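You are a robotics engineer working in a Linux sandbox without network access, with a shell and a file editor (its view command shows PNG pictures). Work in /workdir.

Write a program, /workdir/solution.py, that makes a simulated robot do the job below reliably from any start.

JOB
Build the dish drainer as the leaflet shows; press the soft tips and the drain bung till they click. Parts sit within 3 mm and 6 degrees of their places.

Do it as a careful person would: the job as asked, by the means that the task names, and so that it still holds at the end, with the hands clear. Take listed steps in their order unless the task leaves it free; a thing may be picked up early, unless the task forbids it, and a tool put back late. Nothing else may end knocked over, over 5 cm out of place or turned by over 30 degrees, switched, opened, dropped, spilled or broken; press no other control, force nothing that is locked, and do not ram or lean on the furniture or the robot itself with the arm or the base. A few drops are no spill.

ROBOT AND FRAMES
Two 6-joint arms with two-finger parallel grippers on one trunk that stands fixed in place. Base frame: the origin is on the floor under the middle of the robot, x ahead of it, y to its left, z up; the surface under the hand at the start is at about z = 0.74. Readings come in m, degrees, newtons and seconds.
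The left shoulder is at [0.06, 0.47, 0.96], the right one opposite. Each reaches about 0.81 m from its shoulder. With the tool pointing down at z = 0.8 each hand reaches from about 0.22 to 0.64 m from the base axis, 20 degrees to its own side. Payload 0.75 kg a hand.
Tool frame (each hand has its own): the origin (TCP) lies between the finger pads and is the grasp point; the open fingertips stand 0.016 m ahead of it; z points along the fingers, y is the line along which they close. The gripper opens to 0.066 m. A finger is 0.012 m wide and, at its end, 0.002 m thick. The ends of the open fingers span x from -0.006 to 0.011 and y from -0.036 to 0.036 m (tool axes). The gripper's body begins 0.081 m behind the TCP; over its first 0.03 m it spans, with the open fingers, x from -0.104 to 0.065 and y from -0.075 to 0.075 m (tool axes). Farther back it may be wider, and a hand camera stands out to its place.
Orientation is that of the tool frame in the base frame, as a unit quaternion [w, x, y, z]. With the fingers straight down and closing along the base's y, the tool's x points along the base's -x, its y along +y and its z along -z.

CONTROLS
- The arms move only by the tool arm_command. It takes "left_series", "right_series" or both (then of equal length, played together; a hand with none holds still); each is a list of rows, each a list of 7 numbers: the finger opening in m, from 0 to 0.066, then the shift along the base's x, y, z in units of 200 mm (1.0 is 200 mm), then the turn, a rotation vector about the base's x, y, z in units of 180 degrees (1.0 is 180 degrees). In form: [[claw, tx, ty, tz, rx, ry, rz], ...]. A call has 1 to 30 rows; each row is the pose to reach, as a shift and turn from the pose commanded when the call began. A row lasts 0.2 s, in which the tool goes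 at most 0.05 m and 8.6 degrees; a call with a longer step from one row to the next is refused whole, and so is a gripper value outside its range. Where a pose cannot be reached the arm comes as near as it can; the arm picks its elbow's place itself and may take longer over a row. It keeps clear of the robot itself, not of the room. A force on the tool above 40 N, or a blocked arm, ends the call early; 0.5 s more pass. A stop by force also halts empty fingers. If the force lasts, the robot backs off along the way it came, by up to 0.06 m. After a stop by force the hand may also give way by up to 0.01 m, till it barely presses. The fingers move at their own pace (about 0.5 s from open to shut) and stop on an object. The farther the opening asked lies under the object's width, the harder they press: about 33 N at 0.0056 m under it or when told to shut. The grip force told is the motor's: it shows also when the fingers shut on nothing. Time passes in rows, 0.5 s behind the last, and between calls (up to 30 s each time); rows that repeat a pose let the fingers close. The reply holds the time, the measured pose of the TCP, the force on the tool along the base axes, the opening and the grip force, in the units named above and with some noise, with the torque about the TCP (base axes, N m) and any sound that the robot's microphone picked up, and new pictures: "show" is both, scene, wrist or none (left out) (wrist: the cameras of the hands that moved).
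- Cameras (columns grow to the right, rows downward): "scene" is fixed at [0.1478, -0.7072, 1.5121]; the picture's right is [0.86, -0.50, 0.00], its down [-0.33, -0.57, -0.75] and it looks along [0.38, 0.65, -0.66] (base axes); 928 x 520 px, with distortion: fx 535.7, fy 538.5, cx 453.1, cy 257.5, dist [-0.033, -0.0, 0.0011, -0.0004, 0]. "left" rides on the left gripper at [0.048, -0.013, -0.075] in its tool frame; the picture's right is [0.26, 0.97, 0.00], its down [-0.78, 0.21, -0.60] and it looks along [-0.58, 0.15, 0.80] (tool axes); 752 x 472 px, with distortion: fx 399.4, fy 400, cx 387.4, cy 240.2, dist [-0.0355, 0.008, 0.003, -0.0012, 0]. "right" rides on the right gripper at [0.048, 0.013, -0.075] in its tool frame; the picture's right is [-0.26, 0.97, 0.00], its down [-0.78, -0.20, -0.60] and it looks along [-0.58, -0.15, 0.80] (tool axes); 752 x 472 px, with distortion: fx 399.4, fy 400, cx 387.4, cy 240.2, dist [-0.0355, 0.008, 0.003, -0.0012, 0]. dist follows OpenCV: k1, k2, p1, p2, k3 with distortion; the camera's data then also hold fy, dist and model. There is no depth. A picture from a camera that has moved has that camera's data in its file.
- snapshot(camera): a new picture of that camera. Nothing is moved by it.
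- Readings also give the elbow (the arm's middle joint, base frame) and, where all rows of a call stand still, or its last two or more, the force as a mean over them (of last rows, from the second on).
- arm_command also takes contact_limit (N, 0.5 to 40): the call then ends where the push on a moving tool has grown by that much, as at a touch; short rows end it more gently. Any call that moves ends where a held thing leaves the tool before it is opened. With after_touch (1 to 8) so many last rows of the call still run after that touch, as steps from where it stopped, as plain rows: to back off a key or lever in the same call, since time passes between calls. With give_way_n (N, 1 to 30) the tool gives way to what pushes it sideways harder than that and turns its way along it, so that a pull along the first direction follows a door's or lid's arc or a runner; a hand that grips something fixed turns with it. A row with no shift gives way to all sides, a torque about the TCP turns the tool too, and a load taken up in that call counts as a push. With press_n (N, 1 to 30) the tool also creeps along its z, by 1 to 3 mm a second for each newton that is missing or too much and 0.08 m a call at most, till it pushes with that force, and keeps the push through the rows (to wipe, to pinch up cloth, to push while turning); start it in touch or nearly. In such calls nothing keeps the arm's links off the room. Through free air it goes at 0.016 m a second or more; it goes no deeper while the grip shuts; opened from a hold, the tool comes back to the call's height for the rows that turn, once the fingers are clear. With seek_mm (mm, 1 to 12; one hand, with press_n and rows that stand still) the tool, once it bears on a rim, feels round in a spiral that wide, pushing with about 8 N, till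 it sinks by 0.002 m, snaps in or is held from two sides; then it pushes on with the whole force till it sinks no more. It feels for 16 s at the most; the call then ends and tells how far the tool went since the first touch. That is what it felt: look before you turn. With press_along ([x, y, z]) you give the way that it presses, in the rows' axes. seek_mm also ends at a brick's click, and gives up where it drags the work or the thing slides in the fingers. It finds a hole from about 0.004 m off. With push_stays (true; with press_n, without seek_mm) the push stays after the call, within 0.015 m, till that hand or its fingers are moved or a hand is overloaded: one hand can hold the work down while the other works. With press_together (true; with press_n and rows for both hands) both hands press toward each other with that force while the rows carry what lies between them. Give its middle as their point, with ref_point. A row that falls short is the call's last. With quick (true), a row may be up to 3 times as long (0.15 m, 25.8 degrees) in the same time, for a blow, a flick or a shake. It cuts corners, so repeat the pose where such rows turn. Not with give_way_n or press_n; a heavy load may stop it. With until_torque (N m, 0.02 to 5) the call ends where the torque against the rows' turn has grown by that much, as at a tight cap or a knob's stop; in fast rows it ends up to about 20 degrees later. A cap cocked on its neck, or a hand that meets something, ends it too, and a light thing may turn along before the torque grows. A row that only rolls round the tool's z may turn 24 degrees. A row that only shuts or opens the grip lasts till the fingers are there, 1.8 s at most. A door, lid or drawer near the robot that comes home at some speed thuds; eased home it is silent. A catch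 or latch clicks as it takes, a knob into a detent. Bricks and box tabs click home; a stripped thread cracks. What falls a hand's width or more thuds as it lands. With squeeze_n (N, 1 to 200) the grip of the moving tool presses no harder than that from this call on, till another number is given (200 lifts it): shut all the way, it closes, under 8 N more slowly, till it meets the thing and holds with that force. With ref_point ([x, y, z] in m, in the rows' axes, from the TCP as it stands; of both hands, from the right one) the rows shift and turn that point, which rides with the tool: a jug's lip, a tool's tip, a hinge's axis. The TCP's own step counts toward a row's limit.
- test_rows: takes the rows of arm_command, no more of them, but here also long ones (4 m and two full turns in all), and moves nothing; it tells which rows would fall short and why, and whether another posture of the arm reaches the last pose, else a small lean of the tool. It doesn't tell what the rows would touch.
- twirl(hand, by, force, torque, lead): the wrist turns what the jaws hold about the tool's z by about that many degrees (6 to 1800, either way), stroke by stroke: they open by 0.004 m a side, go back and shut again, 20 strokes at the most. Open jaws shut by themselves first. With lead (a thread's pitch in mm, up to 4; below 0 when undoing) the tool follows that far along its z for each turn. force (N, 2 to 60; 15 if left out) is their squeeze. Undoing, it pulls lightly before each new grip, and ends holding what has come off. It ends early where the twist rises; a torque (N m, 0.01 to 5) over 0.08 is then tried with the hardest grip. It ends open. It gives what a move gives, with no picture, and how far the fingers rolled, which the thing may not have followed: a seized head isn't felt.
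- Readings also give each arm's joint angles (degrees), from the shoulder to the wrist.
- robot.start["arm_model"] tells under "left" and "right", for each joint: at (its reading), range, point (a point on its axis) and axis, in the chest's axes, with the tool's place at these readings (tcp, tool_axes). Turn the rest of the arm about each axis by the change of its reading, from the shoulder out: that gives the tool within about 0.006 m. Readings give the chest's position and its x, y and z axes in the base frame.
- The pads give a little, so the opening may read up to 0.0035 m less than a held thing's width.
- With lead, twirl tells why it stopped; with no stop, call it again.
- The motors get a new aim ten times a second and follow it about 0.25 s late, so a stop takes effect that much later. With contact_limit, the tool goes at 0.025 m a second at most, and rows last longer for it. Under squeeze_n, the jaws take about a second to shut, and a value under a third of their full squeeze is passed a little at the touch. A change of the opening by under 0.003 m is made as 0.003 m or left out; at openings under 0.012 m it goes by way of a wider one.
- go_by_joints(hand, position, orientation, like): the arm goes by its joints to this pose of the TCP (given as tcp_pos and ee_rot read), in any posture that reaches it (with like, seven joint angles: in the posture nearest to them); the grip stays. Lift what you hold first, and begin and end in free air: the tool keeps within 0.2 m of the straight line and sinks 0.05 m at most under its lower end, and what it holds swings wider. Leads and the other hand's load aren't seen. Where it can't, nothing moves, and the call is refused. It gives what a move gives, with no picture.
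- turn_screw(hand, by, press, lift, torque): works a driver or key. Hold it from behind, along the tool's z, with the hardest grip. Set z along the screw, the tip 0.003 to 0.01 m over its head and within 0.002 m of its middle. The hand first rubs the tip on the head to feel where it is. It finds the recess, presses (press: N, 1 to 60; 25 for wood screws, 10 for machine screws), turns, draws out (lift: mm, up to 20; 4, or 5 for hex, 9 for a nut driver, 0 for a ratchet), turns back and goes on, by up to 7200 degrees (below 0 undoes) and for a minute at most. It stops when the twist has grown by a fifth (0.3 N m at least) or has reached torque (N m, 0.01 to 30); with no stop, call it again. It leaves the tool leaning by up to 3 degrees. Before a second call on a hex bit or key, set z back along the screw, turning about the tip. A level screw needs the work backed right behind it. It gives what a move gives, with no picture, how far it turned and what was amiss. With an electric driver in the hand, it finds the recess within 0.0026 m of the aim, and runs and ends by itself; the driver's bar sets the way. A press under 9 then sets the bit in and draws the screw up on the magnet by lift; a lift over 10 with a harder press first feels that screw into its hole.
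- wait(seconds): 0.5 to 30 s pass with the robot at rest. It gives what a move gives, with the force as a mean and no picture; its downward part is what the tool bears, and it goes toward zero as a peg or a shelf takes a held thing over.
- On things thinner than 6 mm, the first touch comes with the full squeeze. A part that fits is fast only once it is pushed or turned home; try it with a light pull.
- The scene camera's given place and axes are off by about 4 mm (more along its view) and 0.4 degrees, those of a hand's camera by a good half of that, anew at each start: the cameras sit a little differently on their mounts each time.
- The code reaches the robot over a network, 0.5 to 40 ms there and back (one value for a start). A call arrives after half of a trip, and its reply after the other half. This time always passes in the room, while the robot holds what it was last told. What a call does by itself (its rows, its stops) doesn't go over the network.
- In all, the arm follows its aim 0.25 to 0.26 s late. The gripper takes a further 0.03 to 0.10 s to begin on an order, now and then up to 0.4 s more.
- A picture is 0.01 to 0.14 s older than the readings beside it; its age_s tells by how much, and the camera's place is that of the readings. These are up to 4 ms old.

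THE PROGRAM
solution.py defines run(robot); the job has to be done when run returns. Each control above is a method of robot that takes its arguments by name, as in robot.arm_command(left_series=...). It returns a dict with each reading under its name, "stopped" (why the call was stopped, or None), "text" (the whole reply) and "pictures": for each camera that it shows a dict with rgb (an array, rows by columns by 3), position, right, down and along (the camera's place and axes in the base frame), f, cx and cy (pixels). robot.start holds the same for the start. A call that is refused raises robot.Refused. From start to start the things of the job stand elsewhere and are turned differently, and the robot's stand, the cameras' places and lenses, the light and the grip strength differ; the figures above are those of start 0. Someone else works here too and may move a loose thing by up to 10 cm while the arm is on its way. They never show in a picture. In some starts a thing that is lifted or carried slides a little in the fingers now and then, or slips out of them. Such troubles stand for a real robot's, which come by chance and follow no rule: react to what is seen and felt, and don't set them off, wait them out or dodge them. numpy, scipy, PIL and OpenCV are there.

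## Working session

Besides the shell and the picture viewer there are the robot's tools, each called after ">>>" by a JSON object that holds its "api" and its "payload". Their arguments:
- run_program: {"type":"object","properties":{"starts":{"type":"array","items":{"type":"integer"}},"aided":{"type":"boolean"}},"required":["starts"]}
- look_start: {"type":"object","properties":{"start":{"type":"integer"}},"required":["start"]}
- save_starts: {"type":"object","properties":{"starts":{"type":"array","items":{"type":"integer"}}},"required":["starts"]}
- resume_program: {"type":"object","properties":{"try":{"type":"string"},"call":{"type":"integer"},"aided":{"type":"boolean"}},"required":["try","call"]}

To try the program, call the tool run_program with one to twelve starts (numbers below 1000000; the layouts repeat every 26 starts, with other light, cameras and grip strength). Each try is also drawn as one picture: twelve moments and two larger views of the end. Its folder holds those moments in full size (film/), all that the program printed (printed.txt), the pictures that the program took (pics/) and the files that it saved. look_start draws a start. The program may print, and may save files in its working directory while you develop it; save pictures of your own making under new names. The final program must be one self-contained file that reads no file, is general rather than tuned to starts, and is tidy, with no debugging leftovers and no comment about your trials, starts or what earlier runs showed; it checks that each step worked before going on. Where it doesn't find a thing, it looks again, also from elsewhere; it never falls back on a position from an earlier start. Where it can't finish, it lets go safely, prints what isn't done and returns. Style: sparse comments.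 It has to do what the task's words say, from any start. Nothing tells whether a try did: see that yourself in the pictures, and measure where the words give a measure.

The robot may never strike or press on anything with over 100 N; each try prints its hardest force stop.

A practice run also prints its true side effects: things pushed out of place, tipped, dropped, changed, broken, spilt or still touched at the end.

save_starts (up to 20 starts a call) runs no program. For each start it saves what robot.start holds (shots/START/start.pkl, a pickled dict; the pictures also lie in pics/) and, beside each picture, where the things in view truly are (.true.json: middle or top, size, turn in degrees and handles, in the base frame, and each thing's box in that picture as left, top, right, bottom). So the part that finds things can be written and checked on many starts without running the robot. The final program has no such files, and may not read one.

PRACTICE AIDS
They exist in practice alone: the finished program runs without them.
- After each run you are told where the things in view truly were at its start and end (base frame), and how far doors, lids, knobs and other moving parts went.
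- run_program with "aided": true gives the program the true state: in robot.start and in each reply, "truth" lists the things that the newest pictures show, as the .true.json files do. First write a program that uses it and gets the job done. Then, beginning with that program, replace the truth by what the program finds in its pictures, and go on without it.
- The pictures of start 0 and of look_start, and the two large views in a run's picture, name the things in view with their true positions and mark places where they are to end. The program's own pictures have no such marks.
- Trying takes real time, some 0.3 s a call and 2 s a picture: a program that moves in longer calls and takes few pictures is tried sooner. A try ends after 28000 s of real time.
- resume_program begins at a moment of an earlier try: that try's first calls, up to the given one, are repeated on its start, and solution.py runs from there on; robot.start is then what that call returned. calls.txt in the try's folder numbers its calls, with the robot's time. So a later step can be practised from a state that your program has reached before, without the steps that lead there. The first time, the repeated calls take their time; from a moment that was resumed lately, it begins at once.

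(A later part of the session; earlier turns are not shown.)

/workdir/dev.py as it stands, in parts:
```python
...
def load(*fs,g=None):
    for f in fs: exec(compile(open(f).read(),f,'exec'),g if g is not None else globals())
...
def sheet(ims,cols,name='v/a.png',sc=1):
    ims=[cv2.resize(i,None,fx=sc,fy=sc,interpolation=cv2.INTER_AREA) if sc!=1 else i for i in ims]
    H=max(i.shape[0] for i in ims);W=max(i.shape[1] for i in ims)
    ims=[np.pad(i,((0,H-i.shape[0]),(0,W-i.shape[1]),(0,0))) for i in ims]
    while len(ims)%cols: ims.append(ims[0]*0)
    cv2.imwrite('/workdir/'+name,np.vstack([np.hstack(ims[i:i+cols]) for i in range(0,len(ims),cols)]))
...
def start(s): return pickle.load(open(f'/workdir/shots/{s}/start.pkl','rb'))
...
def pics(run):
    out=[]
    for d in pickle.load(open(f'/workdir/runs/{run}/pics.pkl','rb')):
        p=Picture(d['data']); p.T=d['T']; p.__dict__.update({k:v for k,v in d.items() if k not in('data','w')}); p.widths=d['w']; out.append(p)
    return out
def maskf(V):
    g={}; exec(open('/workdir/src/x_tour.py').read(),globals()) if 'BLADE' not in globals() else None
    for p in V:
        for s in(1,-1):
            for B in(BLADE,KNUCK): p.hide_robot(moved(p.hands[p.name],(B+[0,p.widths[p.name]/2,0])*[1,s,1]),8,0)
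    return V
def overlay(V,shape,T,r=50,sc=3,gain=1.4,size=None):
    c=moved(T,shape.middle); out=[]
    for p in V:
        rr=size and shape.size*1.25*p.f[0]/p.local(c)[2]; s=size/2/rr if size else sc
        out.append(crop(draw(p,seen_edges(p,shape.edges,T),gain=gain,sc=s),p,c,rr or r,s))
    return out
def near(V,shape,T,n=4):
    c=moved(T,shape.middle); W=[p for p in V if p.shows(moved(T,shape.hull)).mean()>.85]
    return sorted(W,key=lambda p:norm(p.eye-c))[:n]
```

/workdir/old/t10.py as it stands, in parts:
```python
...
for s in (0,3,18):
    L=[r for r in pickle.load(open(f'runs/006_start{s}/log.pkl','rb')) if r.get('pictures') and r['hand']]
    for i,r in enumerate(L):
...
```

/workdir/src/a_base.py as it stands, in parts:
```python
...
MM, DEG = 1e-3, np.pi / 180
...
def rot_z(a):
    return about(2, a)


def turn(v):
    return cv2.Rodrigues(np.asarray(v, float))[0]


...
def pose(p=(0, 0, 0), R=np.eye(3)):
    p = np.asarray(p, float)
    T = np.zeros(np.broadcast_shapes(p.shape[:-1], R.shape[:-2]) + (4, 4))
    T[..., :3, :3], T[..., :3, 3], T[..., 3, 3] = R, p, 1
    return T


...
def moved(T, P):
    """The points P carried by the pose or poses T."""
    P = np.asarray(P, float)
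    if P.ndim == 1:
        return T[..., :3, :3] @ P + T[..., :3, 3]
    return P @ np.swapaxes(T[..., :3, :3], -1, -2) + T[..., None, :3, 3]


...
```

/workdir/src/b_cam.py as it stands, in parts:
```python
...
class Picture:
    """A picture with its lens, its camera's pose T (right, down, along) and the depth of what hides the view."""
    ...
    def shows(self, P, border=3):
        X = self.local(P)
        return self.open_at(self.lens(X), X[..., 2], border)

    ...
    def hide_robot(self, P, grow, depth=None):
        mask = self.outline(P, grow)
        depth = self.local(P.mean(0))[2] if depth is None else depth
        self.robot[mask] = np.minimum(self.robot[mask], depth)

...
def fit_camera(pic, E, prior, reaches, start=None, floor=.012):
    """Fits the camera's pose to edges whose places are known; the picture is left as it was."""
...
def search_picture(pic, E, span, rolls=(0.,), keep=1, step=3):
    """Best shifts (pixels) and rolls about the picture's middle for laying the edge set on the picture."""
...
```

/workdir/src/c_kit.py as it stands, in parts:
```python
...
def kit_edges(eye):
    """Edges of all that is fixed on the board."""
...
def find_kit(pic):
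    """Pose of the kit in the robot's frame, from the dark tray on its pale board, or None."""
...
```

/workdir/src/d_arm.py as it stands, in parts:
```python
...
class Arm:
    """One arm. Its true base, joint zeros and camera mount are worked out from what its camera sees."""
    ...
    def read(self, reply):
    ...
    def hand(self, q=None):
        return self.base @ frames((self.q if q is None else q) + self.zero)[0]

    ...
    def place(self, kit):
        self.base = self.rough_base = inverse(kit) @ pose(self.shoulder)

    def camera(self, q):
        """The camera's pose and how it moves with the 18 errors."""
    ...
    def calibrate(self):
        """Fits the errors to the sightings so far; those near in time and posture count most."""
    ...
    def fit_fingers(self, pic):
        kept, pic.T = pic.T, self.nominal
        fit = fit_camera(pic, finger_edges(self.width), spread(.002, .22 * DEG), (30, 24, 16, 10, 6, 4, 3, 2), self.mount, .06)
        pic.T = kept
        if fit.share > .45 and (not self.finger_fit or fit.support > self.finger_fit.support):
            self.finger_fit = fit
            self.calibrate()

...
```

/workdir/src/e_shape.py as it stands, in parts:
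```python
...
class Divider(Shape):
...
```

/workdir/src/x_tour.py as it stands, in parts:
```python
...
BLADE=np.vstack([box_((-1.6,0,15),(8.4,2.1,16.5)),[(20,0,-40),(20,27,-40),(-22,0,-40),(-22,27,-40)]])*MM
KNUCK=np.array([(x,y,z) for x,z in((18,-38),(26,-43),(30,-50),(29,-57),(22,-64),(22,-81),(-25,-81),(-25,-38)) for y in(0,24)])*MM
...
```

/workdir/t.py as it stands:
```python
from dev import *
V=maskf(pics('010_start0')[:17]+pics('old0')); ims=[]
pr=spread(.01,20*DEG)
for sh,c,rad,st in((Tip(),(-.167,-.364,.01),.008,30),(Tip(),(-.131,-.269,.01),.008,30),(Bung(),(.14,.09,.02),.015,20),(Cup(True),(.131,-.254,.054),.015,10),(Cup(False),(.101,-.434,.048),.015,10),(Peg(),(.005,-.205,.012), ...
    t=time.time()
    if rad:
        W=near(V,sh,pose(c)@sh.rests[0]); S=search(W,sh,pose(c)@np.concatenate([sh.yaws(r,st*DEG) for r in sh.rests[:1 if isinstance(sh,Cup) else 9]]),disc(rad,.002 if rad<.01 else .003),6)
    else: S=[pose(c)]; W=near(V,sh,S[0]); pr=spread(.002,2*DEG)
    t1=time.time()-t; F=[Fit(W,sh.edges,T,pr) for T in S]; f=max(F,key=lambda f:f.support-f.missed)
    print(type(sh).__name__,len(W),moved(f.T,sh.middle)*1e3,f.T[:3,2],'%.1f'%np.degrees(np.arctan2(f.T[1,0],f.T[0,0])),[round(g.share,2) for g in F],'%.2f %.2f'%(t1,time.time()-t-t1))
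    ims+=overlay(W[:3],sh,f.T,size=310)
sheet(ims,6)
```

```bash
cd /workdir && cat src/e_shape.py src/x_tour.py src/y_run.py
```

```text
# ---------------------------------------------------------------- shapes of the parts
# Each part's frame has its origin in the middle of the end that goes down and its z pointing up as built.

def chain(P, r, step):
    """Balls of radius r along a line through the points P."""
    P = np.asarray(P, float)
    along = np.r_[0, np.cumsum(norm(np.diff(P, axis=0), axis=1))]
    at = np.linspace(0, along[-1], int(along[-1] / step) + 2)
    return np.c_[np.array([np.interp(at, along, c) for c in P.T]).T, np.full(len(at), r)]


def balls(P, r):
    P = np.atleast_2d(P)
    return np.c_[P, np.full(len(P), r)]


def carried(T, B):
    return np.c_[moved(T, B[:, :3]), B[:, 3]]


def upright(degrees):
    """Direction in the xz plane that leans so far from straight down."""
    return np.array([np.sin(degrees * DEG), 0, -np.cos(degrees * DEG)])


class Shape:
    """Edges, solid, resting poses and grasps of one kind of part. spins are the turns that leave it the same."""

    def __init__(self, middle, solid, hull, spins, rests):
        self.middle, self.solid, self.hull = np.array(middle) * MM, solid, hull
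        self.spins = pose(R=rot_z(np.arange(spins) * 2 * np.pi / spins))
        self.round = spins > 4
        self.rests = [pose(R=R) @ pose(-self.middle) for R in rests]
        self.size = norm(hull - self.middle, axis=1).max()
        self.grasps, self.widths, self.costs = np.zeros((0, 4, 4)), np.zeros(0), np.zeros(0)

    def add_grasp(self, point, pointing, closing, depth, width, cost=0.):
        """The point (mm) is to lie between the pads, depth mm ahead of the hand's origin."""
        for R in axes(pointing, np.outer([1, -1], closing)):
            T = pose((point - R @ [3, 0, depth]) * MM, R)
            self.grasps = np.concatenate([self.grasps, [T]])
            self.widths, self.costs = np.r_[self.widths, width * MM], np.r_[self.costs, cost]

    def yaws(self, rest, step):
        """The resting pose turned about the vertical, without turns that look alike."""
        period = 2 * np.pi / len(self.spins) if abs(rest[2, 2]) > .99 else 2 * np.pi
        return pose(R=rot_z(np.arange(0, period - 1e-6, step))) @ rest


class Turned(Shape):
    """A part that is round about z. Its outline (radius, height in mm) runs from the bottom's middle to the top's."""

    def __init__(self, outline, layer, solid, rests):
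        self.outline, self.layer = np.array(outline, float) * MM, layer
        hull = np.vstack([rings(EZ * z, r, 0, 0, n=12)[:, :3] for r, z in self.outline[1:-1]])
        super().__init__((0, 0, outline[-1][1] / 2), solid, hull, 24, [rot_y(a * DEG) for a in rests])

    def contains(self, P):
        r, z = self.outline.T
        return np.hypot(P[..., 0], P[..., 1]) < np.interp(P[..., 2], z + np.arange(len(z)) * 1e-9, r, 0, 0) - .0004

    def edges(self, eye):
        r, z = self.outline.T
        N = unit(np.c_[np.diff(z), -np.diff(r)])
        far, side = np.hypot(eye[0], eye[1]), np.arctan2(eye[1], eye[0])
        need = N[:, 0] * r[:-1] - N[:, 1] * (eye[2] - z[:-1])
        out = []
        for i in np.nonzero(np.abs(need) < N[:, 0] * far)[0]:
            for a in side + np.arccos(need[i] / (N[i, 0] * far)) * np.array([1, -1]):
                o = np.array([np.cos(a), np.sin(a), 0])
                out.append(line(o * r[i] + EZ * z[i], o * r[i + 1] + EZ * z[i + 1], o * N[i, 0] + EZ * N[i, 1], self.layer, -1, step=.002))
        for i in range(1, len(N)):
            if N[i - 1, 0] * N[i, 1] > N[i - 1, 1] * N[i, 0]:
                E = rings(EZ * z[i], r[i], self.layer, -1, n=28)
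                ahead = E[:, 6:9] @ eye
                E[:, 6:9] = unit(E[:, 6:9] * (N[i - 1, 0] + N[i, 0]) + EZ * (N[i - 1, 1] + N[i, 1]))
                out.append(E[(N[i - 1, 0] * ahead > need[i - 1]) != (N[i, 0] * ahead > need[i])])
        E = np.vstack(out)
        sight = E[:, None, :3] + unit(eye - E[:, :3])[:, None] * np.arange(-.024, .0241, .002)[:, None]
        return np.vstack([E[~self.contains(sight).any(1)]] + self.marks(eye))

    def marks(self, eye):
        return []

    def band(self, eye, z, r, kind, sign, weight):
        """The near half of a line round the part; outward is up."""
        E = rings(EZ * z, r, kind, sign, weight, 28)
        E = E[facing(E, eye) > .35]
        E[:, 6:9] = EZ
        return E


class Tip(Turned):
    def __init__(self):
        super().__init__([(0, 0), (7.8, 0), (9, 1.2), (9, 16), (4.5, 20), (0, 20)], TEAL, balls([(0, 0, .008), (0, 0, .012)], .0095), (0, 90, 139, 180))
        for lean in (0, 20, 35, 45, 55, 70, 90, 110, 125, 135, 160, 180):
            for height, depth, cost in ((11, 9, 0), (10, 11.5, .3)):
                self.add_grasp((0, 0, height if lean < 100 else 19 - height), upright(lean), EY, depth, 18, cost)

    def marks(self, eye):
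        up = unit(eye - self.middle)[2]
        out = [rings((0, 0, 0), .0052, GREY, 1, 1.5, 20)] * int(up < -.25)
        return out + [self.band(eye, z, .009, GREY, sign, .5) for z, sign in ((.0128, -1), (.0138, 1)) if -.75 < up < 0]


class Bung(Turned):
    def __init__(self):
        super().__init__([(0, 0), (4.3, 0), (5.5, 1.2), (5.5, 8), (7.8, 8), (9, 9.2), (9, 22.5), (7.5, 24), (0, 24)], ORANGE,
                         np.array([(0, 0, .005, .006), (0, 0, .015, .0095), (0, 0, .018, .0095)]), (90, 180))
        for lean in (0, 20, 35, 45, 55, 70, 90, 110, 125, 135, 160, 180):
            for height, depth, cost in ((19, 9, 0), (18, 11.5, .3)):
                self.add_grasp((0, 0, height if lean < 100 else 33 - height), upright(lean), EY, depth, 18, cost)


class Peg(Turned):
    def __init__(self):
        super().__init__([(0, 0), (4, 0), (5, 1), (5, 99), (4, 100), (0, 100)], ORANGE, chain([(0, 0, .004), (0, 0, .096)], .0052, .005), (90,))
        for lean in (20, 35, 45, 55, 65, 80, 90, 105, 120, 135):
            for height, cost in ((88, 0), (72, .1), (50, .3), (35, .6)):
                if lean > 30 or height > 80:
                    self.add_grasp((0, 0, height), upright(lean), EY, 7, 10, cost)
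                    self.add_grasp((0, 0, height), upright(lean), EY, 13, 10, cost + 1)

    def edges(self, eye):
        E = super().edges(eye)
        dyed = (E[:, 2] > BAND[0] - .001) & (E[:, 2] < BAND[1] + .001)
        E[dyed, 9] = TEAL
        return np.vstack([E] + [self.band(eye, z, .005, TEAL, sign, 2) for z, sign in zip(BAND, (1, -1))])


BAND = [.088, .095]


class Hoop(Shape):
    WIRE, HALF, TOP, BEND = .003, .045, .088, .02

    def __init__(self):
        a = np.linspace(0, np.pi / 2, 9)
        half = np.vstack([(self.HALF, 0, 0), np.c_[self.HALF + self.BEND * (np.cos(a) - 1), 0 * a, self.TOP + self.BEND * (np.sin(a) - 1)]])
        solid = chain(np.vstack([half, half[::-1] * [-1, 1, 1]]), self.WIRE, .004)
        self.path, self.ways = solid[:, :3], unit(np.gradient(solid[:, :3], axis=0))
        hull = np.vstack([self.path[::6] + self.WIRE * d for d in (EY, -EY)] + [self.path[[0, -1]]])
        super().__init__((0, 0, 52), solid, hull, 2, [rot_x(np.pi / 2)])
        for lean, bearing in zip(*grid((0, 15, 30, 40, 50, 60, 75, 90, 105, 125), range(-90, 90, 15))):
            pointing = rot_z(bearing * DEG) @ upright(lean)
            if abs(pointing[0]) < .8 and (lean or not bearing):
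                closing = unit(np.cross(pointing, EX))
                self.add_grasp((0, 0, self.TOP / MM), pointing, closing, 8, 6, closing[2] ** 2 + pointing[0] ** 2)

    def edges(self, eye):
        ends = [line(c - d * .002, c + d * .002, -EZ, ANY, 0, 2, .001) for c in self.path[[0, -1]] for d in [unit(np.cross(eye - c, EZ))]]
        for E in ends:
            sight = eye - E[0, :3]
            E[:, :3] += unit(sight * [1, 1, 0]) * np.sign(sight[2]) * .002
        return np.vstack([rod(self.path[1:-1], self.ways[1:-1], self.WIRE, eye, ANY, 0, 1., .004)] + ends)


class Cup(Shape):
    HALF, HEIGHT, CORNER, WALL = .026, .085, .005, .0022

    def __init__(self, ribbed):
        self.ribbed, self.layer = ribbed, (TEAL, -1) if ribbed else (ANY, 0)
        self.rim, self.out = rounded(np.full(2, self.HALF), self.CORNER, 0, .005)
        solid = [balls(self.rim - self.out * .0015 + EZ * (self.HEIGHT - .0015), .002), balls((self.rim - self.out * .003)[::2] + EZ * .003, .004),
                 balls(np.c_[tuple(grid((-.017, 0, .017), (-.017, 0, .017), np.linspace(.01, .068, 5)))], .0095)]
        solid += [chain([c + EZ * .005, c + EZ * .08], .0045, .007) for c in corners((-.0217, -.0217, 0), (.0217, .0217, 0))[::2]]
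        hull = np.vstack([corners((-a, -b, 0), (a, b, self.HEIGHT)) for a, b in ((.026, .022), (.022, .026))])
        rests = [np.eye(3), rot_y(np.pi / 2), rot_y(np.pi)] + [rot_x(np.pi / 2)] * ribbed
        super().__init__((0, 0, 42.5), np.vstack(solid), hull, 2 if ribbed else 4, rests)
        for closing in (EY, EX)[:1 + ribbed]:
            for lean in (0, 20, 35, 45, 55, 65, 80, 90, 110, 130, 160, 180):
                for height, cost in ((73, 0), (58, .2)) if lean < 100 else ((20, 0), (40, .2)):
                    self.add_grasp((0, 0, height), axes(EZ, closing) @ upright(lean), closing, 4, 52, cost)

    def edges(self, eye):
        along, out = np.cross(EZ, self.out), []
        seen = ((eye - self.rim) * self.out).sum(1) > 0
        for z, up in ((0, -1), (self.HEIGHT, 1)):
            E = edges(self.rim + EZ * z, along, unit(self.out + EZ * up), *self.layer, .7 if z else .4, .004)
            out.append(E[seen != ((eye[2] - z) * up > 0)])
        for c in corners(np.r_[[self.CORNER - self.HALF] * 2, 0], np.r_[[self.HALF - self.CORNER] * 2, 0])[::2]:
            E = rod(c + np.outer(np.linspace(.004, .081, 16), EZ), EZ, self.CORNER, eye, *self.layer, .7, .005)
            out.append(E[(E[:, 6:8] * c[:2] >= 0).all(1)])
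        if unit(eye - EZ * self.HEIGHT)[2] > .2:
            out.append(edges(self.rim - self.out * self.WALL + EZ * self.HEIGHT, along, self.out, GREY, 1, .7, .004)[seen])
        u, z, s = grid(np.linspace(-.013, .013, 6), np.arange(5) * .01 + SLOT[0], (-1, 1))
        ends, level = grid((-1, 1), np.arange(5) * .01 + SLOT[0])
        layer = TEAL if self.ribbed else GREY
        for o in SIDES:
            if unit(eye - o * self.HALF - EZ * .04) @ o > .25:
                t = np.cross(EZ, o)
                out.append(edges(o * self.HALF + np.outer(u, t) + np.outer(z + s * SLOT[1], EZ), t, np.outer(s, EZ), layer, 1, 1, .005))
                out.append(edges(o * self.HALF + np.outer(ends * SLOT[2], t) + np.outer(level, EZ), EZ, np.outer(ends, t), layer, 1, 1, .003))
        return np.vstack(out)


SLOT = [.021, .002, .0165]


class Divider(Shape):
    OUTLINE = np.array([(22, 0), (22, 80), (14, 80), (14, 102), (-14, 102), (-14, 80), (-22, 80), (-22, 0), (22, 0)], float) * MM

    def __init__(self):
        self.rim = np.insert(self.OUTLINE, 1, 0, axis=1)
        inner = np.c_[tuple(grid(np.linspace(-.015, .015, 5), [0], np.linspace(.008, .073, 10)))]
        solid = np.vstack([chain(self.rim * [.95, 1, .98] + EZ * .001, .002, .004), balls(inner, .003), balls([(x, 0, z) for x in (-.006, .006) for z in (.082, .092)], .003)])
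        super().__init__((0, 0, 48), solid, np.vstack([self.rim + EY * .0015, self.rim - EY * .0015]), 2, [rot_x(np.pi / 2)])
        for lean in (0, 20, 35, 45, 55, 65, 80, 90, 105, 120):
            for point, cost in (((0, 0, 94), 0), ((0, 0, 65), .3), ((-8, 0, 45), .3), ((-8, 0, 25), .6)):
                if lean > 30 or point[2] > 90:
                    self.add_grasp(point, upright(lean), EY, 9, 3, cost)

    def edges(self, eye):
        out = []
        for a, b in zip(self.rim, self.rim[1:]):
            o = unit(np.cross(b - a, -EY))
            face = EY * np.sign(eye[1]) * (-1 if (eye - a) @ o > 0 else 1)
            out.append(line(a + (b - a) * .03 + face * .0015, b - (b - a) * .03 + face * .0015, o + face, ORANGE, -1, step=.003))
        return np.vstack(out)


class Leaflet:
    """The leaning card. Its origin is the middle of its lower edge."""
    LEAN = 29.6 * DEG
    FACE = pose((0, 0, .002), axes([-np.cos(LEAN), 0, np.sin(LEAN)], [np.sin(LEAN), 0, np.cos(LEAN)]))
    DARK = [[(79.6, 11), (187, 11), (187, 80), (79.6, 80)], [(-192, 213), (-102, 188.6), (-75, 226), (-166, 248.6)]]
    CARD = [(-210, .5), (210, .5), (210, 301), (-210, 301)]

    def __init__(self):
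        out = []
        for outline, look in [(self.CARD, (ANY, 0, .6))] + [(outline, (GREY, 1, 1.5)) for outline in self.DARK]:
            P = np.c_[outline + outline[:1], np.zeros(5)] * MM
            out += [line(a + (b - a) * .06, b - (b - a) * .06, unit(np.cross(b - a, EZ)), *look, step=.008) for a, b in zip(P, P[1:])]
        out[0][:, 9:11] = GREY, -1
        self.printed = placed(np.vstack(out), self.FACE)

    def edges(self, eye):
        return self.printed


def ground(P):
    """Height of the table, board or tray floor under the points."""
    xy = P[..., :2]
    return np.where((np.abs(xy) < TRAY_HALF).all(-1), FLOOR, np.where(((xy > BOARD_LOW) & (xy < BOARD_HIGH)).all(-1), BOARD, 0.))


def disc(radius, step):
    x, y = grid(*[np.arange(-int(radius / step), int(radius / step) + 1) * step] * 2)
    return np.c_[x, y, 0 * x][np.hypot(x, y) <= radius]


def search(pics, shape, poses, shifts, keep, resting=True, count=70):
    """The best of these poses, each tried with all the shifts (and set down on the ground if resting)."""
    found = []
    for T in poses:
        D = shifts.copy()
        if resting:
            hull = moved(T, shape.hull)
            hull = hull[np.argsort(hull[:, 2])[:12], None] + D
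            D[:, 2] += (ground(hull) - hull[..., 2]).max(0)
        score, mean = np.zeros(len(D)), D.mean(0)
        for pic in pics:
            at = pose(mean) @ T
            E = placed(shape.edges(moved(inverse(at), pic.eye)), at)
            _, n, w = in_picture(pic, E)
            pick = thinned(w, count)
            if len(pick) < 4:
                continue
            E, n = E[pick], n[pick].astype(np.float32)
            X = (pic.local(E[:, :3])[:, None] + (D - mean) @ pic.T[:3, :3]).astype(np.float32)
            uv = pic.lens(X)
            seen = pic.open_at(uv, X[..., 2])
            for kind in np.unique(E[:, 9]):
                own = E[:, 9] == kind
                dot = (pic.sample(slopes(pic, int(kind)), uv[own]) * n[own, None]).sum(2)
                dot = np.maximum(np.where(E[own, 10:11] == 0, np.abs(dot), dot * E[own, 10:11]), 0)
                score += ((dot * dot * dot - np.where(E[own, 10:11] == 0, .25, .15)) * seen[own]).sum(0) * w.sum() / len(pick)
        for _ in range(2):
            k = score.argmax()
            found.append((score[k], pose(D[k]) @ T))
            score[norm(D - D[k], axis=1) < .007] = -1e9
    return [T for _, T in sorted(found, key=lambda f: -f[0])[:keep]]


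def find_leaflet(pics):
    card = Leaflet()
    x, y = grid(np.arange(-.05, .05, .005), np.arange(-.16, .16, .005))
    starts = search(pics, card, pose((.25, 0, 0), rot_z(np.arange(-14, 15, 2) * DEG)), np.c_[x, y, 0 * x], 3, False, 110)
    prior = spread([.02, .02, .003], np.array([.3, 1, 3]) * DEG)
    return max((Fit(pics, card.edges, T, prior) for T in starts), key=lambda f: f.support)

import pickle
def box_(lo,hi): return corners(lo,hi)
BLADE=np.vstack([box_((-1.6,0,15),(8.4,2.1,16.5)),[(20,0,-40),(20,27,-40),(-22,0,-40),(-22,27,-40)]])*MM
KNUCK=np.array([(x,y,z) for x,z in((18,-38),(26,-43),(30,-50),(29,-57),(22,-64),(22,-81),(-25,-81),(-25,-38)) for y in(0,24)])*MM
def tool(az,tilt,roll=0): return rot_z(az*DEG)@rot_y(np.pi-tilt*DEG)@rot_z(roll*DEG)
def glide(a,path,step=1.):
    path=np.array([a.q]+list(path)); mv=np.diff(path,axis=0); A=np.vstack([a.aim,aims_for(path[1:],mv)]); out=[]
    for u,v in zip(A,A[1:]):
        n=1
        while True:
            cm=u+(v-u)*np.linspace(0,1,n+1)[:,None]; T=frames(cm)[0]; d=np.array([offset(x,y) for x,y in zip(T[1:],T)])
            if norm(d[:,:3],axis=1).max()<.042*step and norm(d[:,3:],axis=1).max()<.13*step: break
            n+=1
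        out+=list(cm[1:])
    for i in range(0,len(out),20): r=a.send(out[i:i+20])
    return r
PICS=[]
def shoot(a,A,tag,loc=True):
    r=a.send([a.aim],show='wrist'); pic=Picture(r['pictures'][a.name])
    for b in A: b.read(r)
    if len(a.sightings)<6 and a.width>.06: a.fit_fingers(pic)
    pic.T,J=a.camera(a.q); H=a.hand()
    for s in(1,-1):
        for B in(BLADE,KNUCK): pic.hide_robot(moved(H,(B+[0,a.width/2,0])*[1,s,1]),8,0)
    cov=J@a.cov@J.T*2+np.diag(np.repeat([.4*MM,.07*DEG],3)**2); prior=np.linalg.inv(cov); E=kit_edges(pic.eye)
    px=400*np.sqrt(np.trace(cov[3:,3:])/3+np.trace(cov[:3,:3])/3/.25**2); T0=pic.T
    if px>2.5:
        st=[pose(T0[:3,3],T0[:3,:3]@turn([d[1]/430,-d[0]/430,0])@rot_z(-ro)) for d,ro in search_picture(pic,E[pic.shows(E[:,:3])],int(min(66,3.5*px+6)),np.arange(-4,5)*1.5*DEG if px>10 else [0],3)]
        f=max((fit_camera(pic,E,prior,(7,5,3,2),s) for s in st or [None]),key=lambda f:f.support)
    else: f=fit_camera(pic,E,prior,(5,3,2))
    ok=f.share>.45 and f.support>25 and loc
    P(tag,a.name,'px %.1f share %.2f sup %.0f'%(px,f.share,f.support),offset(f.T,T0)*[1e3,1e3,1e3,57,57,57],a.finger_fit and round(a.finger_fit.share,2))
    if ok: a.sightings.append((a.q,f.T,f.info)); a.calibrate(); pic.T=a.camera(a.q)[0]
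    PICS.append(dict(tag=tag,data=r['pictures'][a.name],T=pic.T,name=a.name,hands={b.name:b.hand() for b in A},w={b.name:b.width for b in A}))
def view(a,target,dist,R,up=.15):
    ray=a.mount[:3,:3]@unit([0,-up,1]); T=pose(np.array(target)-R@(a.mount[:3,3]+ray*dist),R); q=a.solve(T)
    return (q,T) if leeway(q)>0 else (None,T)
def begin(robot):
    global P
    np.set_printoptions(precision=2,suppress=True,linewidth=170)
    f=open('log.txt','w'); P=lambda *a:print(*a,file=f,flush=True)
    A=[Arm(robot,h) for h in('left','right')]; kit=find_kit(Picture(robot.start['pictures']['scene']))
    for a in A: a.place(kit); a.fit_fingers(Picture(robot.start['pictures'][a.name])); a.sync(); a.park=np.array([a.side*5,-25,115,0,80,0])*DEG
    for a in A: glide(a,[a.park])
    for a in A:
        s=a.side
        for tg,d,az,t,ro in(((0,0,.02),.36,-45,0,0),((0,.03,.02),.3,-10,20,40),((0,0,.02),.27,-80,25,-50),((0,.2,.02),.33,-20,-10,-30),((0,-.03,.02),.3,-50,45,170*0+70),((0,0,.02),.24,-45,35,0)):
            q,T=view(a,np.array(tg)*[1,s,1],d,tool(az*s,t,ro*s))
            if q is None or T[2,3]<.15: P('skip',tg,T[:3,3]); continue
            glide(a,[q]); shoot(a,A,'cal')
        P(a.errors*np.r_[[1e3]*3,[57]*9,[1e3]*3,[57]*3]); glide(a,[a.park])
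    return A
def run(robot):
    A=begin(robot); L,R=A; s=robot.snapshot(camera='left'); P(list(s),s['text'][:300])
    # close-ups
    def tour(a,tag,tg,d,opts,zmin=.06):
        for az,t,ro in opts:
            q,T=view(a,tg,d,tool(az,t,ro),.05)
            if q is None or T[2,3]<zmin: P('skip',tag,az,t,ro,T[:3,3]); continue
            up=a.solve(raised(T,max(.01,.17-T[2,3])))
            if leeway(up)<0: continue
            glide(a,[up]); glide(a,[q]); shoot(a,A,tag); glide(a,[up])
    tour(R,'tip',[.361-.528,-.364,.01],.135,[(20,10,0),(20,-10,0),(-40,20,0),(60,30,0),(20,30,170*0-90)],.04)
    tour(R,'tip',[.397-.528,-.269,.01],.135,[(30,10,0),(70,20,0)],.04)
    tour(R,'cup',[.659-.528,-.254,.08],.17,[(20,10,0),(20,30,90),(20,40,160),(0,30,0)],.14)
    tour(R,'cup',[.629-.528,-.434,.05],.2,[(0,10,0),(-20,30,90),(0,40,160)],.13)
    tour(R,'leaflet',[.27,-.15,.1],.36,[(20,30,0),(50,30,0)],.15)
    tour(R,'peg',[.005,-.3,.07],.21,[(20,30,0),(50,40,0)],.14)
    glide(R,[R.park])
    tour(L,'div',[.13,.29,.07],.19,[(-10,20,0),(-60,30,0),(-70,20,-30)],.14)
    tour(L,'hoop',[-.01,.365,.06],.21,[(-70,30,0),(-40,30,0)],.14)
    tour(L,'bung',[.115,.12,.02],.2,[(-30,20,0),(-50,40,150),(-60,30,-50)],.12)
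    tour(L,'leaflet',[.27,.0,.1],.38,[(-20,30,0),(-50,30,0)],.15)
    # turntable
    glide(L,[L.park]); c=np.array([-.12,.12,.27])
    q,T=view(R,c+[0,0,.07],.36,tool(75,50,0),.25); P('obs',q,T[:3,3]); glide(R,[q]); shoot(R,A,'bg',False)
    for ro in range(-165,166,30):
        q=L.solve(pose(c,tool(-45,0,ro)))
        if leeway(q)>0: glide(L,[q]); shoot(R,A,'grip',False)
    glide(R,[R.park])
    pickle.dump(PICS,open('pics.pkl','wb'))
```

```bash
cd /workdir && ls runs runs/old0 runs/006_start0 | head -40; python3 - <<'E'
import pickle
L=pickle.load(open('runs/006_start0/log.pkl','rb'))
print(type(L),len(L))
for e in L[:4]: print(type(e), [ (k,type(v).__name__) for k,v in e.items()] if isinstance(e,dict) else [type(x).__name__ for x in e])
E
ls old; ls runs/006_start0/pics | head -50 | tr '\n' ' '
```

```text
runs:
002_start1
004_start0
005_start0
005_start1
006_start0
006_start18
006_start3
007_start1
008_start1
008_start2
009_start0
010_start0

runs/006_start0:
calls.txt
film
film.png
log.pkl
pics
printed.txt
solution.py
<class 'list'> 135
<class 'dict'> [('stopped', 'NoneType'), ('text', 'str'), ('time', 'float'), ('left_tcp_pos', 'list'), ('left_ee_rot', 'list'), ('left_wrist_force', 'list'), ('left_ft_torque', 'list'), ('left_width', 'float'), ('left_grip_force', 'float'), ('left_joint angles', 'list'), ('left_elbow', 'list'), ('right_tcp_pos', 'list'), ('right_ee_rot', 'list'), ('right_wrist_force', 'list'), ('right_ft_torque', 'list'), ('right_width', 'float'), ('right_grip_force', 'float'), ('right_joint angles', 'list'), ('right_elbow', 'list'), ("left joints allow a turn about the tool's z of", 'list'), ('chest position', 'list'), ('chest axes', 'list'), ('pictures', 'dict'), ('hand', 'str'), ('qc', 'ndarray'), ('q', 'ndarray')]
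<class 'dict'> [('stopped', 'NoneType'), ('text', 'str'), ('time', 'float'), ('left_tcp_pos', 'list'), ('left_ee_rot', 'list'), ('left_wrist_force', 'list'), ('left_ft_torque', 'list'), ('left_width', 'float'), ('left_grip_force', 'float'), ('left_joint angles', 'list'), ('left_elbow', 'list'), ('right_tcp_pos', 'list'), ('right_ee_rot', 'list'), ('right_wrist_force', 'list'), ('right_ft_torque', 'list'), ('right_width', 'float'), ('right_grip_force', 'float'), ('right_joint angles', 'list'), ('right_elbow', 'list'), ("right joints allow a turn about the tool's z of", 'list'), ('chest position', 'list'), ('chest axes', 'list'), ('pictures', 'dict'), ('hand', 'str'), ('qc', 'ndarray'), ('q', 'ndarray')]
<class 'dict'> [('stopped', 'NoneType'), ('text', 'str'), ('taken', 'str'), ('pictures', 'dict'), ('hand', 'NoneType')]
<class 'dict'> [('stopped', 'NoneType'), ('text', 'str'), ('time', 'float'), ('left_tcp_pos', 'list'), ('left_ee_rot', 'list'), ('left_wrist_force', 'list'), ('left_ft_torque', 'list'), ('left_width', 'float'), ('left_grip_force', 'float'), ('left_joint angles', 'list'), ('left_elbow', 'list'), ('right_tcp_pos', 'list'), ('right_ee_rot', 'list'), ('right_wrist_force', 'list'), ('right_ft_torque', 'list'), ('right_width', 'float'), ('right_grip_force', 'float'), ('right_joint angles', 'list'), ('right_elbow', 'list'), ("left joints allow a turn about the tool's z of", 'list'), ('chest position', 'list'), ('chest axes', 'list'), ('pictures', 'dict'), ('hand', 'str'), ('qc', 'ndarray'), ('q', 'ndarray')]
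dev.py
lib0.py
m0.py
mk.py
src0
t1.py
t10.py
t11.py
t12.py
t13.py
t14.py
t15.py
t16.py
t17.py
t18.py
t19.py
t2.py
t3.py
t4.py
t5.py
t6.py
t7.py
t8.py
t9.py
000_left.json 000_left.png 000_right.json 000_right.png 000_scene.json 000_scene.png 003_scene.json 003_scene.png 005_left.json 005_left.png 007_left.json 007_left.png 010_left.json 010_left.png 012_left.json 012_left.png 014_left.json 014_left.png 017_left.json 017_left.png 019_left.json 019_left.png 021_left.json 021_left.png 024_left.json 024_left.png 026_left.json 026_left.png 028_left.json 028_left.png 031_left.json 031_left.png 033_left.json 033_left.png 035_left.json 035_left.png 038_left.json 038_left.png 040_left.json 040_left.png 044_left.json 044_left.png 046_left.json 046_left.png 048_left.json 048_left.png 051_left.json 051_left.png 053_left.json 053_left.png ls: cannot access 'runs/old0': No such file or directory
```

```bash
cd /workdir && sed -i "s/+pics('old0')//" t.py && python3 t.py
```

```text
Tip 2 [-168.68 -364.37   10.14] [ 0.97 -0.24 -0.07] 126.6 [np.float64(0.57), np.float64(0.62), np.float64(0.35), np.float64(0.48), np.float64(0.45), np.float64(0.34)] 0.09 0.08
Tip 2 [-131.17 -269.07    9.96] [-0.02 -0.01  1.  ] -9.7 [np.float64(0.86), np.float64(0.46), np.float64(0.38), np.float64(0.38), np.float64(0.59), np.float64(0.62)] 0.09 0.07
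Bung 4 [137.26  85.94  22.06] [-0.98 -0.2  -0.07] -31.0 [np.float64(0.91), np.float64(0.9), np.float64(0.54), np.float64(0.51), np.float64(0.67), np.float64(0.48)] 0.11 0.15
Cup 4 [ 130.55 -254.06   54.12] [ 0.01 -0.02  1.  ] 20.6 [np.float64(0.67), np.float64(0.67), np.float64(0.67), np.float64(0.67), np.float64(0.68), np.float64(0.68)] 0.13 0.17
Cup 1 [ 100.67 -434.68   45.5 ] [ 0.01 -0.07  1.  ] 18.3 [np.float64(0.42), np.float64(0.31), np.float64(0.26), np.float64(0.29), np.float64(0.35), np.float64(0.23)] 0.03 0.05
Peg 0 [   5. -205.   62.] [0. 0. 1.] 0.0 [0.0] 0.00 0.00
Hoop 2 [ -9.68 185.29  63.79] [-0.  0.  1.] -0.2 [np.float64(0.91)] 0.00 0.02
Divider 2 [130.36 290.21  59.45] [0.01 0.   1.  ] 1.9 [np.float64(0.66)] 0.00 0.01
```

View /workdir/v/a.png

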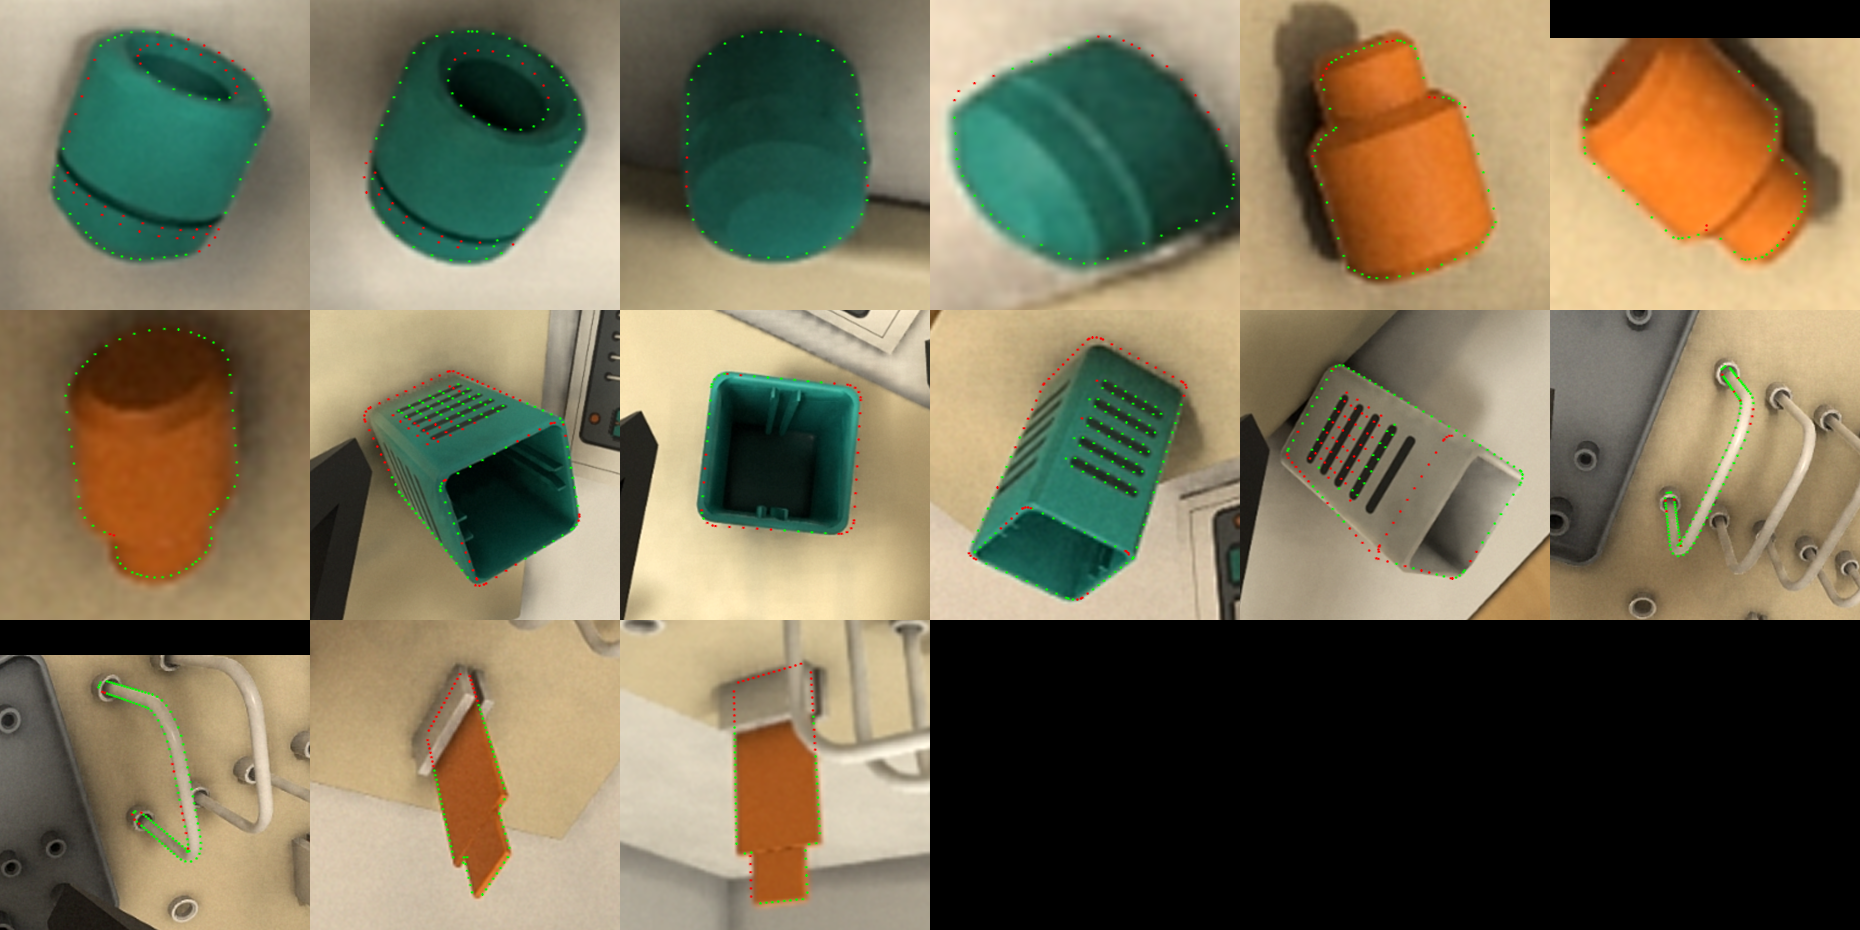

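```bash
cd /workdir && cat > old/conv.py <<'E'
import sys; sys.path.insert(0,'/workdir')
from dev import *
load('/workdir/src/x_tour.py',g=globals())
for s in (0,3,18):
    L=pickle.load(open(f'runs/006_start{s}/log.pkl','rb'))
    class Rb: pass
    rb=Rb(); rb.start=start(s)
    A={h:Arm(rb,h) for h in('left','right')}; kit=find_kit(Picture(rb.start['pictures']['scene']))
    for a in A.values(): a.place(kit); a.fit_fingers(Picture(rb.start['pictures'][a.name]))
    out=[]
    for e in L:
        if not e.get('hand') or not e['pictures'].get(e['hand']) or 'left_joint angles' not in e: continue
        a=A[e['hand']]
        for b in A.values(): b.read(e)
        pic=Picture(e['pictures'][a.name])
        pic.T,J=a.camera(a.q); H=a.hand()
        for sg in(1,-1):
            for B in(BLADE,KNUCK): pic.hide_robot(moved(H,(B+[0,a.width/2,0])*[1,sg,1]),8,0)
        cov=J@a.cov@J.T*2+np.diag(np.repeat([.4*MM,.07*DEG],3)**2); prior=np.linalg.inv(cov); E=kit_edges(pic.eye)
        px=400*np.sqrt(np.trace(cov[3:,3:])/3+np.trace(cov[:3,:3])/3/.25**2); T0=pic.T
        if px>2.5:
            st=[pose(T0[:3,3],T0[:3,:3]@turn([d[1]/430,-d[0]/430,0])@rot_z(-ro)) for d,ro in search_picture(pic,E[pic.shows(E[:,:3])],int(min(66,3.5*px+6)),np.arange(-4,5)*1.5*DEG if px>10 else [0],3)]
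            f=max((fit_camera(pic,E,prior,(7,5,3,2),s_) for s_ in st or [None]),key=lambda f:f.support)
        else: f=fit_camera(pic,E,prior,(5,3,2))
        if f.share>.45 and f.support>25: a.sightings.append((a.q,f.T,f.info)); a.calibrate(); pic.T=a.camera(a.q)[0]
        print(s,a.name,'%.1f %.2f %.0f'%(px,f.share,f.support),end=' | ')
        if px<4: out.append(dict(tag='old',data=e['pictures'][a.name],T=pic.T,name=a.name,hands={b.name:b.hand() for b in A.values()},w={b.name:b.width for b in A.values()}))
    os.makedirs(f'runs/old{s}',exist_ok=True); pickle.dump(out,open(f'runs/old{s}/pics.pkl','wb')); print(len(out))
E
python3 old/conv.py 2>&1 | cut -c1-1500
```

```text
0 left 40.8 0.84 335 | 0 left 2.2 0.72 43 | 0 left 1.8 0.78 74 | 0 left 1.9 0.92 435 | 0 left 1.5 0.90 304 | 0 left 1.2 0.89 214 | 0 left 1.3 0.94 439 | 0 left 1.1 0.89 171 | 0 left 1.5 0.86 160 | 0 left 1.2 0.92 580 | 0 left 1.1 0.93 265 | 0 left 1.3 0.95 247 | 0 left 1.5 0.91 476 | 0 left 1.2 0.88 113 | 0 left 1.1 0.81 128 | 0 left 1.0 0.90 506 | 0 left 2.1 0.89 228 | 0 left 1.2 0.97 155 | 0 left 1.3 0.93 352 | 0 left 1.1 0.93 318 | 0 left 1.0 0.88 177 | 0 left 1.0 0.91 474 | 0 left 1.0 0.83 189 | 0 left 1.0 0.81 79 | 0 left 1.0 0.92 500 | 0 left 1.0 0.89 93 | 0 left 1.1 0.91 163 | 0 left 1.1 0.86 448 | 0 left 1.0 0.91 175 | 0 left 0.9 0.89 202 | 0 right 40.9 0.89 383 | 0 right 1.5 0.81 98 | 0 right 2.4 0.83 178 | 0 right 1.5 0.80 377 | 0 right 1.2 0.93 46 | 0 right 1.5 0.90 137 | 0 right 1.2 0.91 410 | 0 right 1.4 0.80 100 | 0 right 1.4 0.86 230 | 0 right 1.2 0.89 327 | 0 right 1.1 0.87 120 | 0 right 1.5 0.89 165 | 0 right 1.3 0.93 439 | 0 right 1.0 0.83 135 | 0 right 1.3 0.88 148 | 0 right 1.3 0.90 363 | 0 right 1.6 0.94 121 | 0 right 1.2 0.90 161 | 0 right 1.2 0.87 286 | 0 right 1.1 0.81 190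 | 0 right 1.1 0.86 283 | 0 right 1.1 0.89 500 | 0 right 1.2 0.86 56 | 0 right 1.1 0.87 91 | 0 right 1.0 0.91 312 | 0 right 1.2 1.00 26 | 0 right 1.3 0.89 147 | 0 right 1.0 0.87 439 | 0 right 1.2 0.89 212 | 0 right 1.0 0.92 246 | 58
3 left 40.8 0.85 357 | 3 left 2.4 0.74 40 | 3 left 2.1 0.84 140 | 3 left 1.9 0.85 408 | 3 left 1.4 0.89 221 | 3 left 1.2 0.86 208 | 3 left 1.4 0.92 435 | 3 left 1.1 0.87 133 | 3 left 1.5 0.84 193 | 3 left 1.3 0.93 532 | 3 left 1.1 0.90 230 | 3 left 1.1 0.85 219 | 3 left 1.2 0.90 514 | 3 left 1.3 0.73 90 | 3 left 1.1 0.92 261 | 3 left 1.3 0.90 496 | 3 left 1.1 0.89 161 | 3 left 1.2 0.86 200 | 3 left 1.4 0.91 482 | 3 left 1.0 0.84 131 | 3 left 1.1 0.76 104 | 3 left 1.1 0.91 524 | 3 left 1.0 0.92 78 | 3 left 1.1 0.92 194 | 3 left 1.1 0.87 421 | 3 left 1.0 0.89 195 | 3 left 1.2 0.97 259 | 3 left 1.0 0.92 378 | 3 left 1.1 0.86 233 | 3 left 1.0 0.96 159 | 3 right 40.8 0.91 400 | 3 right 1.6 0.88 126 | 3 right 2.3 0.86 204 | 3 right 1.4 0.83 408 | 3 right 1.1 0.85 67 | 3 right 1.5 0.92 147 | 3 right 1.2 0.90 398 | 3 right 1.4 0.86 154 | 3 right 1.4 0.90 233 | 3 right 1.2 0.89 275 | 3 right 1.1 0.86 138 | 3 right 1.5 0.90 181 | 3 right 1.3 0.95 375 | 3 right 1.0 0.94 174 | 3 right 1.3 0.87 103 | 3 right 1.4 0.92 338 | 3 right 1.6 0.91 192 | 3 right 1.2 0.84 159 | 3 right 1.2 0.90 306 | 3 right 1.1 0.83 240 | 3 right 1.1 0.92 337 | 3 right 1.1 0.91 517 | 3 right 1.2 0.87 145 | 3 right 1.1 0.84 108 | 3 right 1.0 0.88 258 | 3 right 1.2 0.92 48 | 3 right 1.1 0.87 233 | 3 right 1.0 0.89 464 | 3 right 1.2 0.88 284 | 3 right 0.9 0.94 278 | 58
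18 left 40.8 0.83 363 | 18 left 2.5 0.81 22 | 18 left 2.8 0.82 84 | 18 left 2.3 0.82 357 | 18 left 1.6 0.94 90 | 18 left 1.5 0.91 115 | 18 left 1.7 0.90 299 | 18 left 1.2 0.80 36 | 18 left 1.7 0.88 171 | 18 left 1.3 0.92 482 | 18 left 1.1 0.94 246 | 18 left 1.3 0.92 318 | 18 left 1.5 0.90 347 | 18 left 1.2 0.94 206 | 18 left 1.1 0.91 240 | 18 left 1.0 0.90 419 | 18 left 2.2 0.89 353 | 18 left 1.2 0.91 273 | 18 left 1.3 0.90 372 | 18 left 1.1 0.93 365 | 18 left 1.0 0.89 281 | 18 left 1.0 0.93 435 | 18 left 1.0 0.95 288 | 18 left 1.0 0.79 78 | 18 left 1.0 0.94 427 | 18 left 1.0 0.82 156 | 18 left 1.0 0.88 298 | 18 left 1.1 0.89 456 | 18 left 1.0 0.88 253 | 18 left 0.9 0.90 284 | 18 right 40.9 0.88 354 | 18 right 1.7 0.88 60 | 18 right 2.5 0.86 59 | 18 right 1.9 0.85 379 | 18 right 1.3 0.90 45 | 18 right 1.6 0.91 57 | 18 right 1.4 0.86 374 | 18 right 1.6 0.73 25 | 18 right 1.5 0.89 102 | 18 right 1.4 0.93 208 | 18 right 1.2 0.81 45 | 18 right 1.7 0.87 98 | 18 right 1.4 0.94 263 | 18 right 1.1 0.86 61 | 18 right 1.5 0.80 77 | 18 right 1.5 0.92 308 | 18 right 1.7 0.92 291 | 18 right 1.1 0.89 225 | 18 right 1.1 0.93 445 | 18 right 1.1 0.90 408 | 18 right 1.1 0.93 417 | 18 right 1.1 0.94 463 | 18 right 1.3 0.91 166 | 18 right 1.1 0.88 85 | 18 right 1.0 0.90 312 | 18 right 1.2 0.77 48 | 18 right 1.2 0.91 248 | 18 right 1.0 0.92 479 | 18 right 1.2 0.91 321 | 18 right 1.0 0.94 249 | 58
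```

```bash
cd /workdir && cat > t.py <<'E'
from dev import *
V=maskf(pics('old0')+pics('old3')); ims=[]
sh=Peg(); T=pose((.005,-.205,.012))
W=near(V,sh,T,4)+near(V,sh,pose((.005,-.355,.012)),2)
for i,p in enumerate(W): ims+=overlay([p],sh,T if i<4 else pose((.005,-.355,.012)),size=450)
sh=Divider(); T=pose((.13,.29,.012)); W=near(V,sh,T,6); ims+=overlay(W,sh,T,size=450)
sheet(ims,4)
E
python3 t.py
```

```text
(no output)
```

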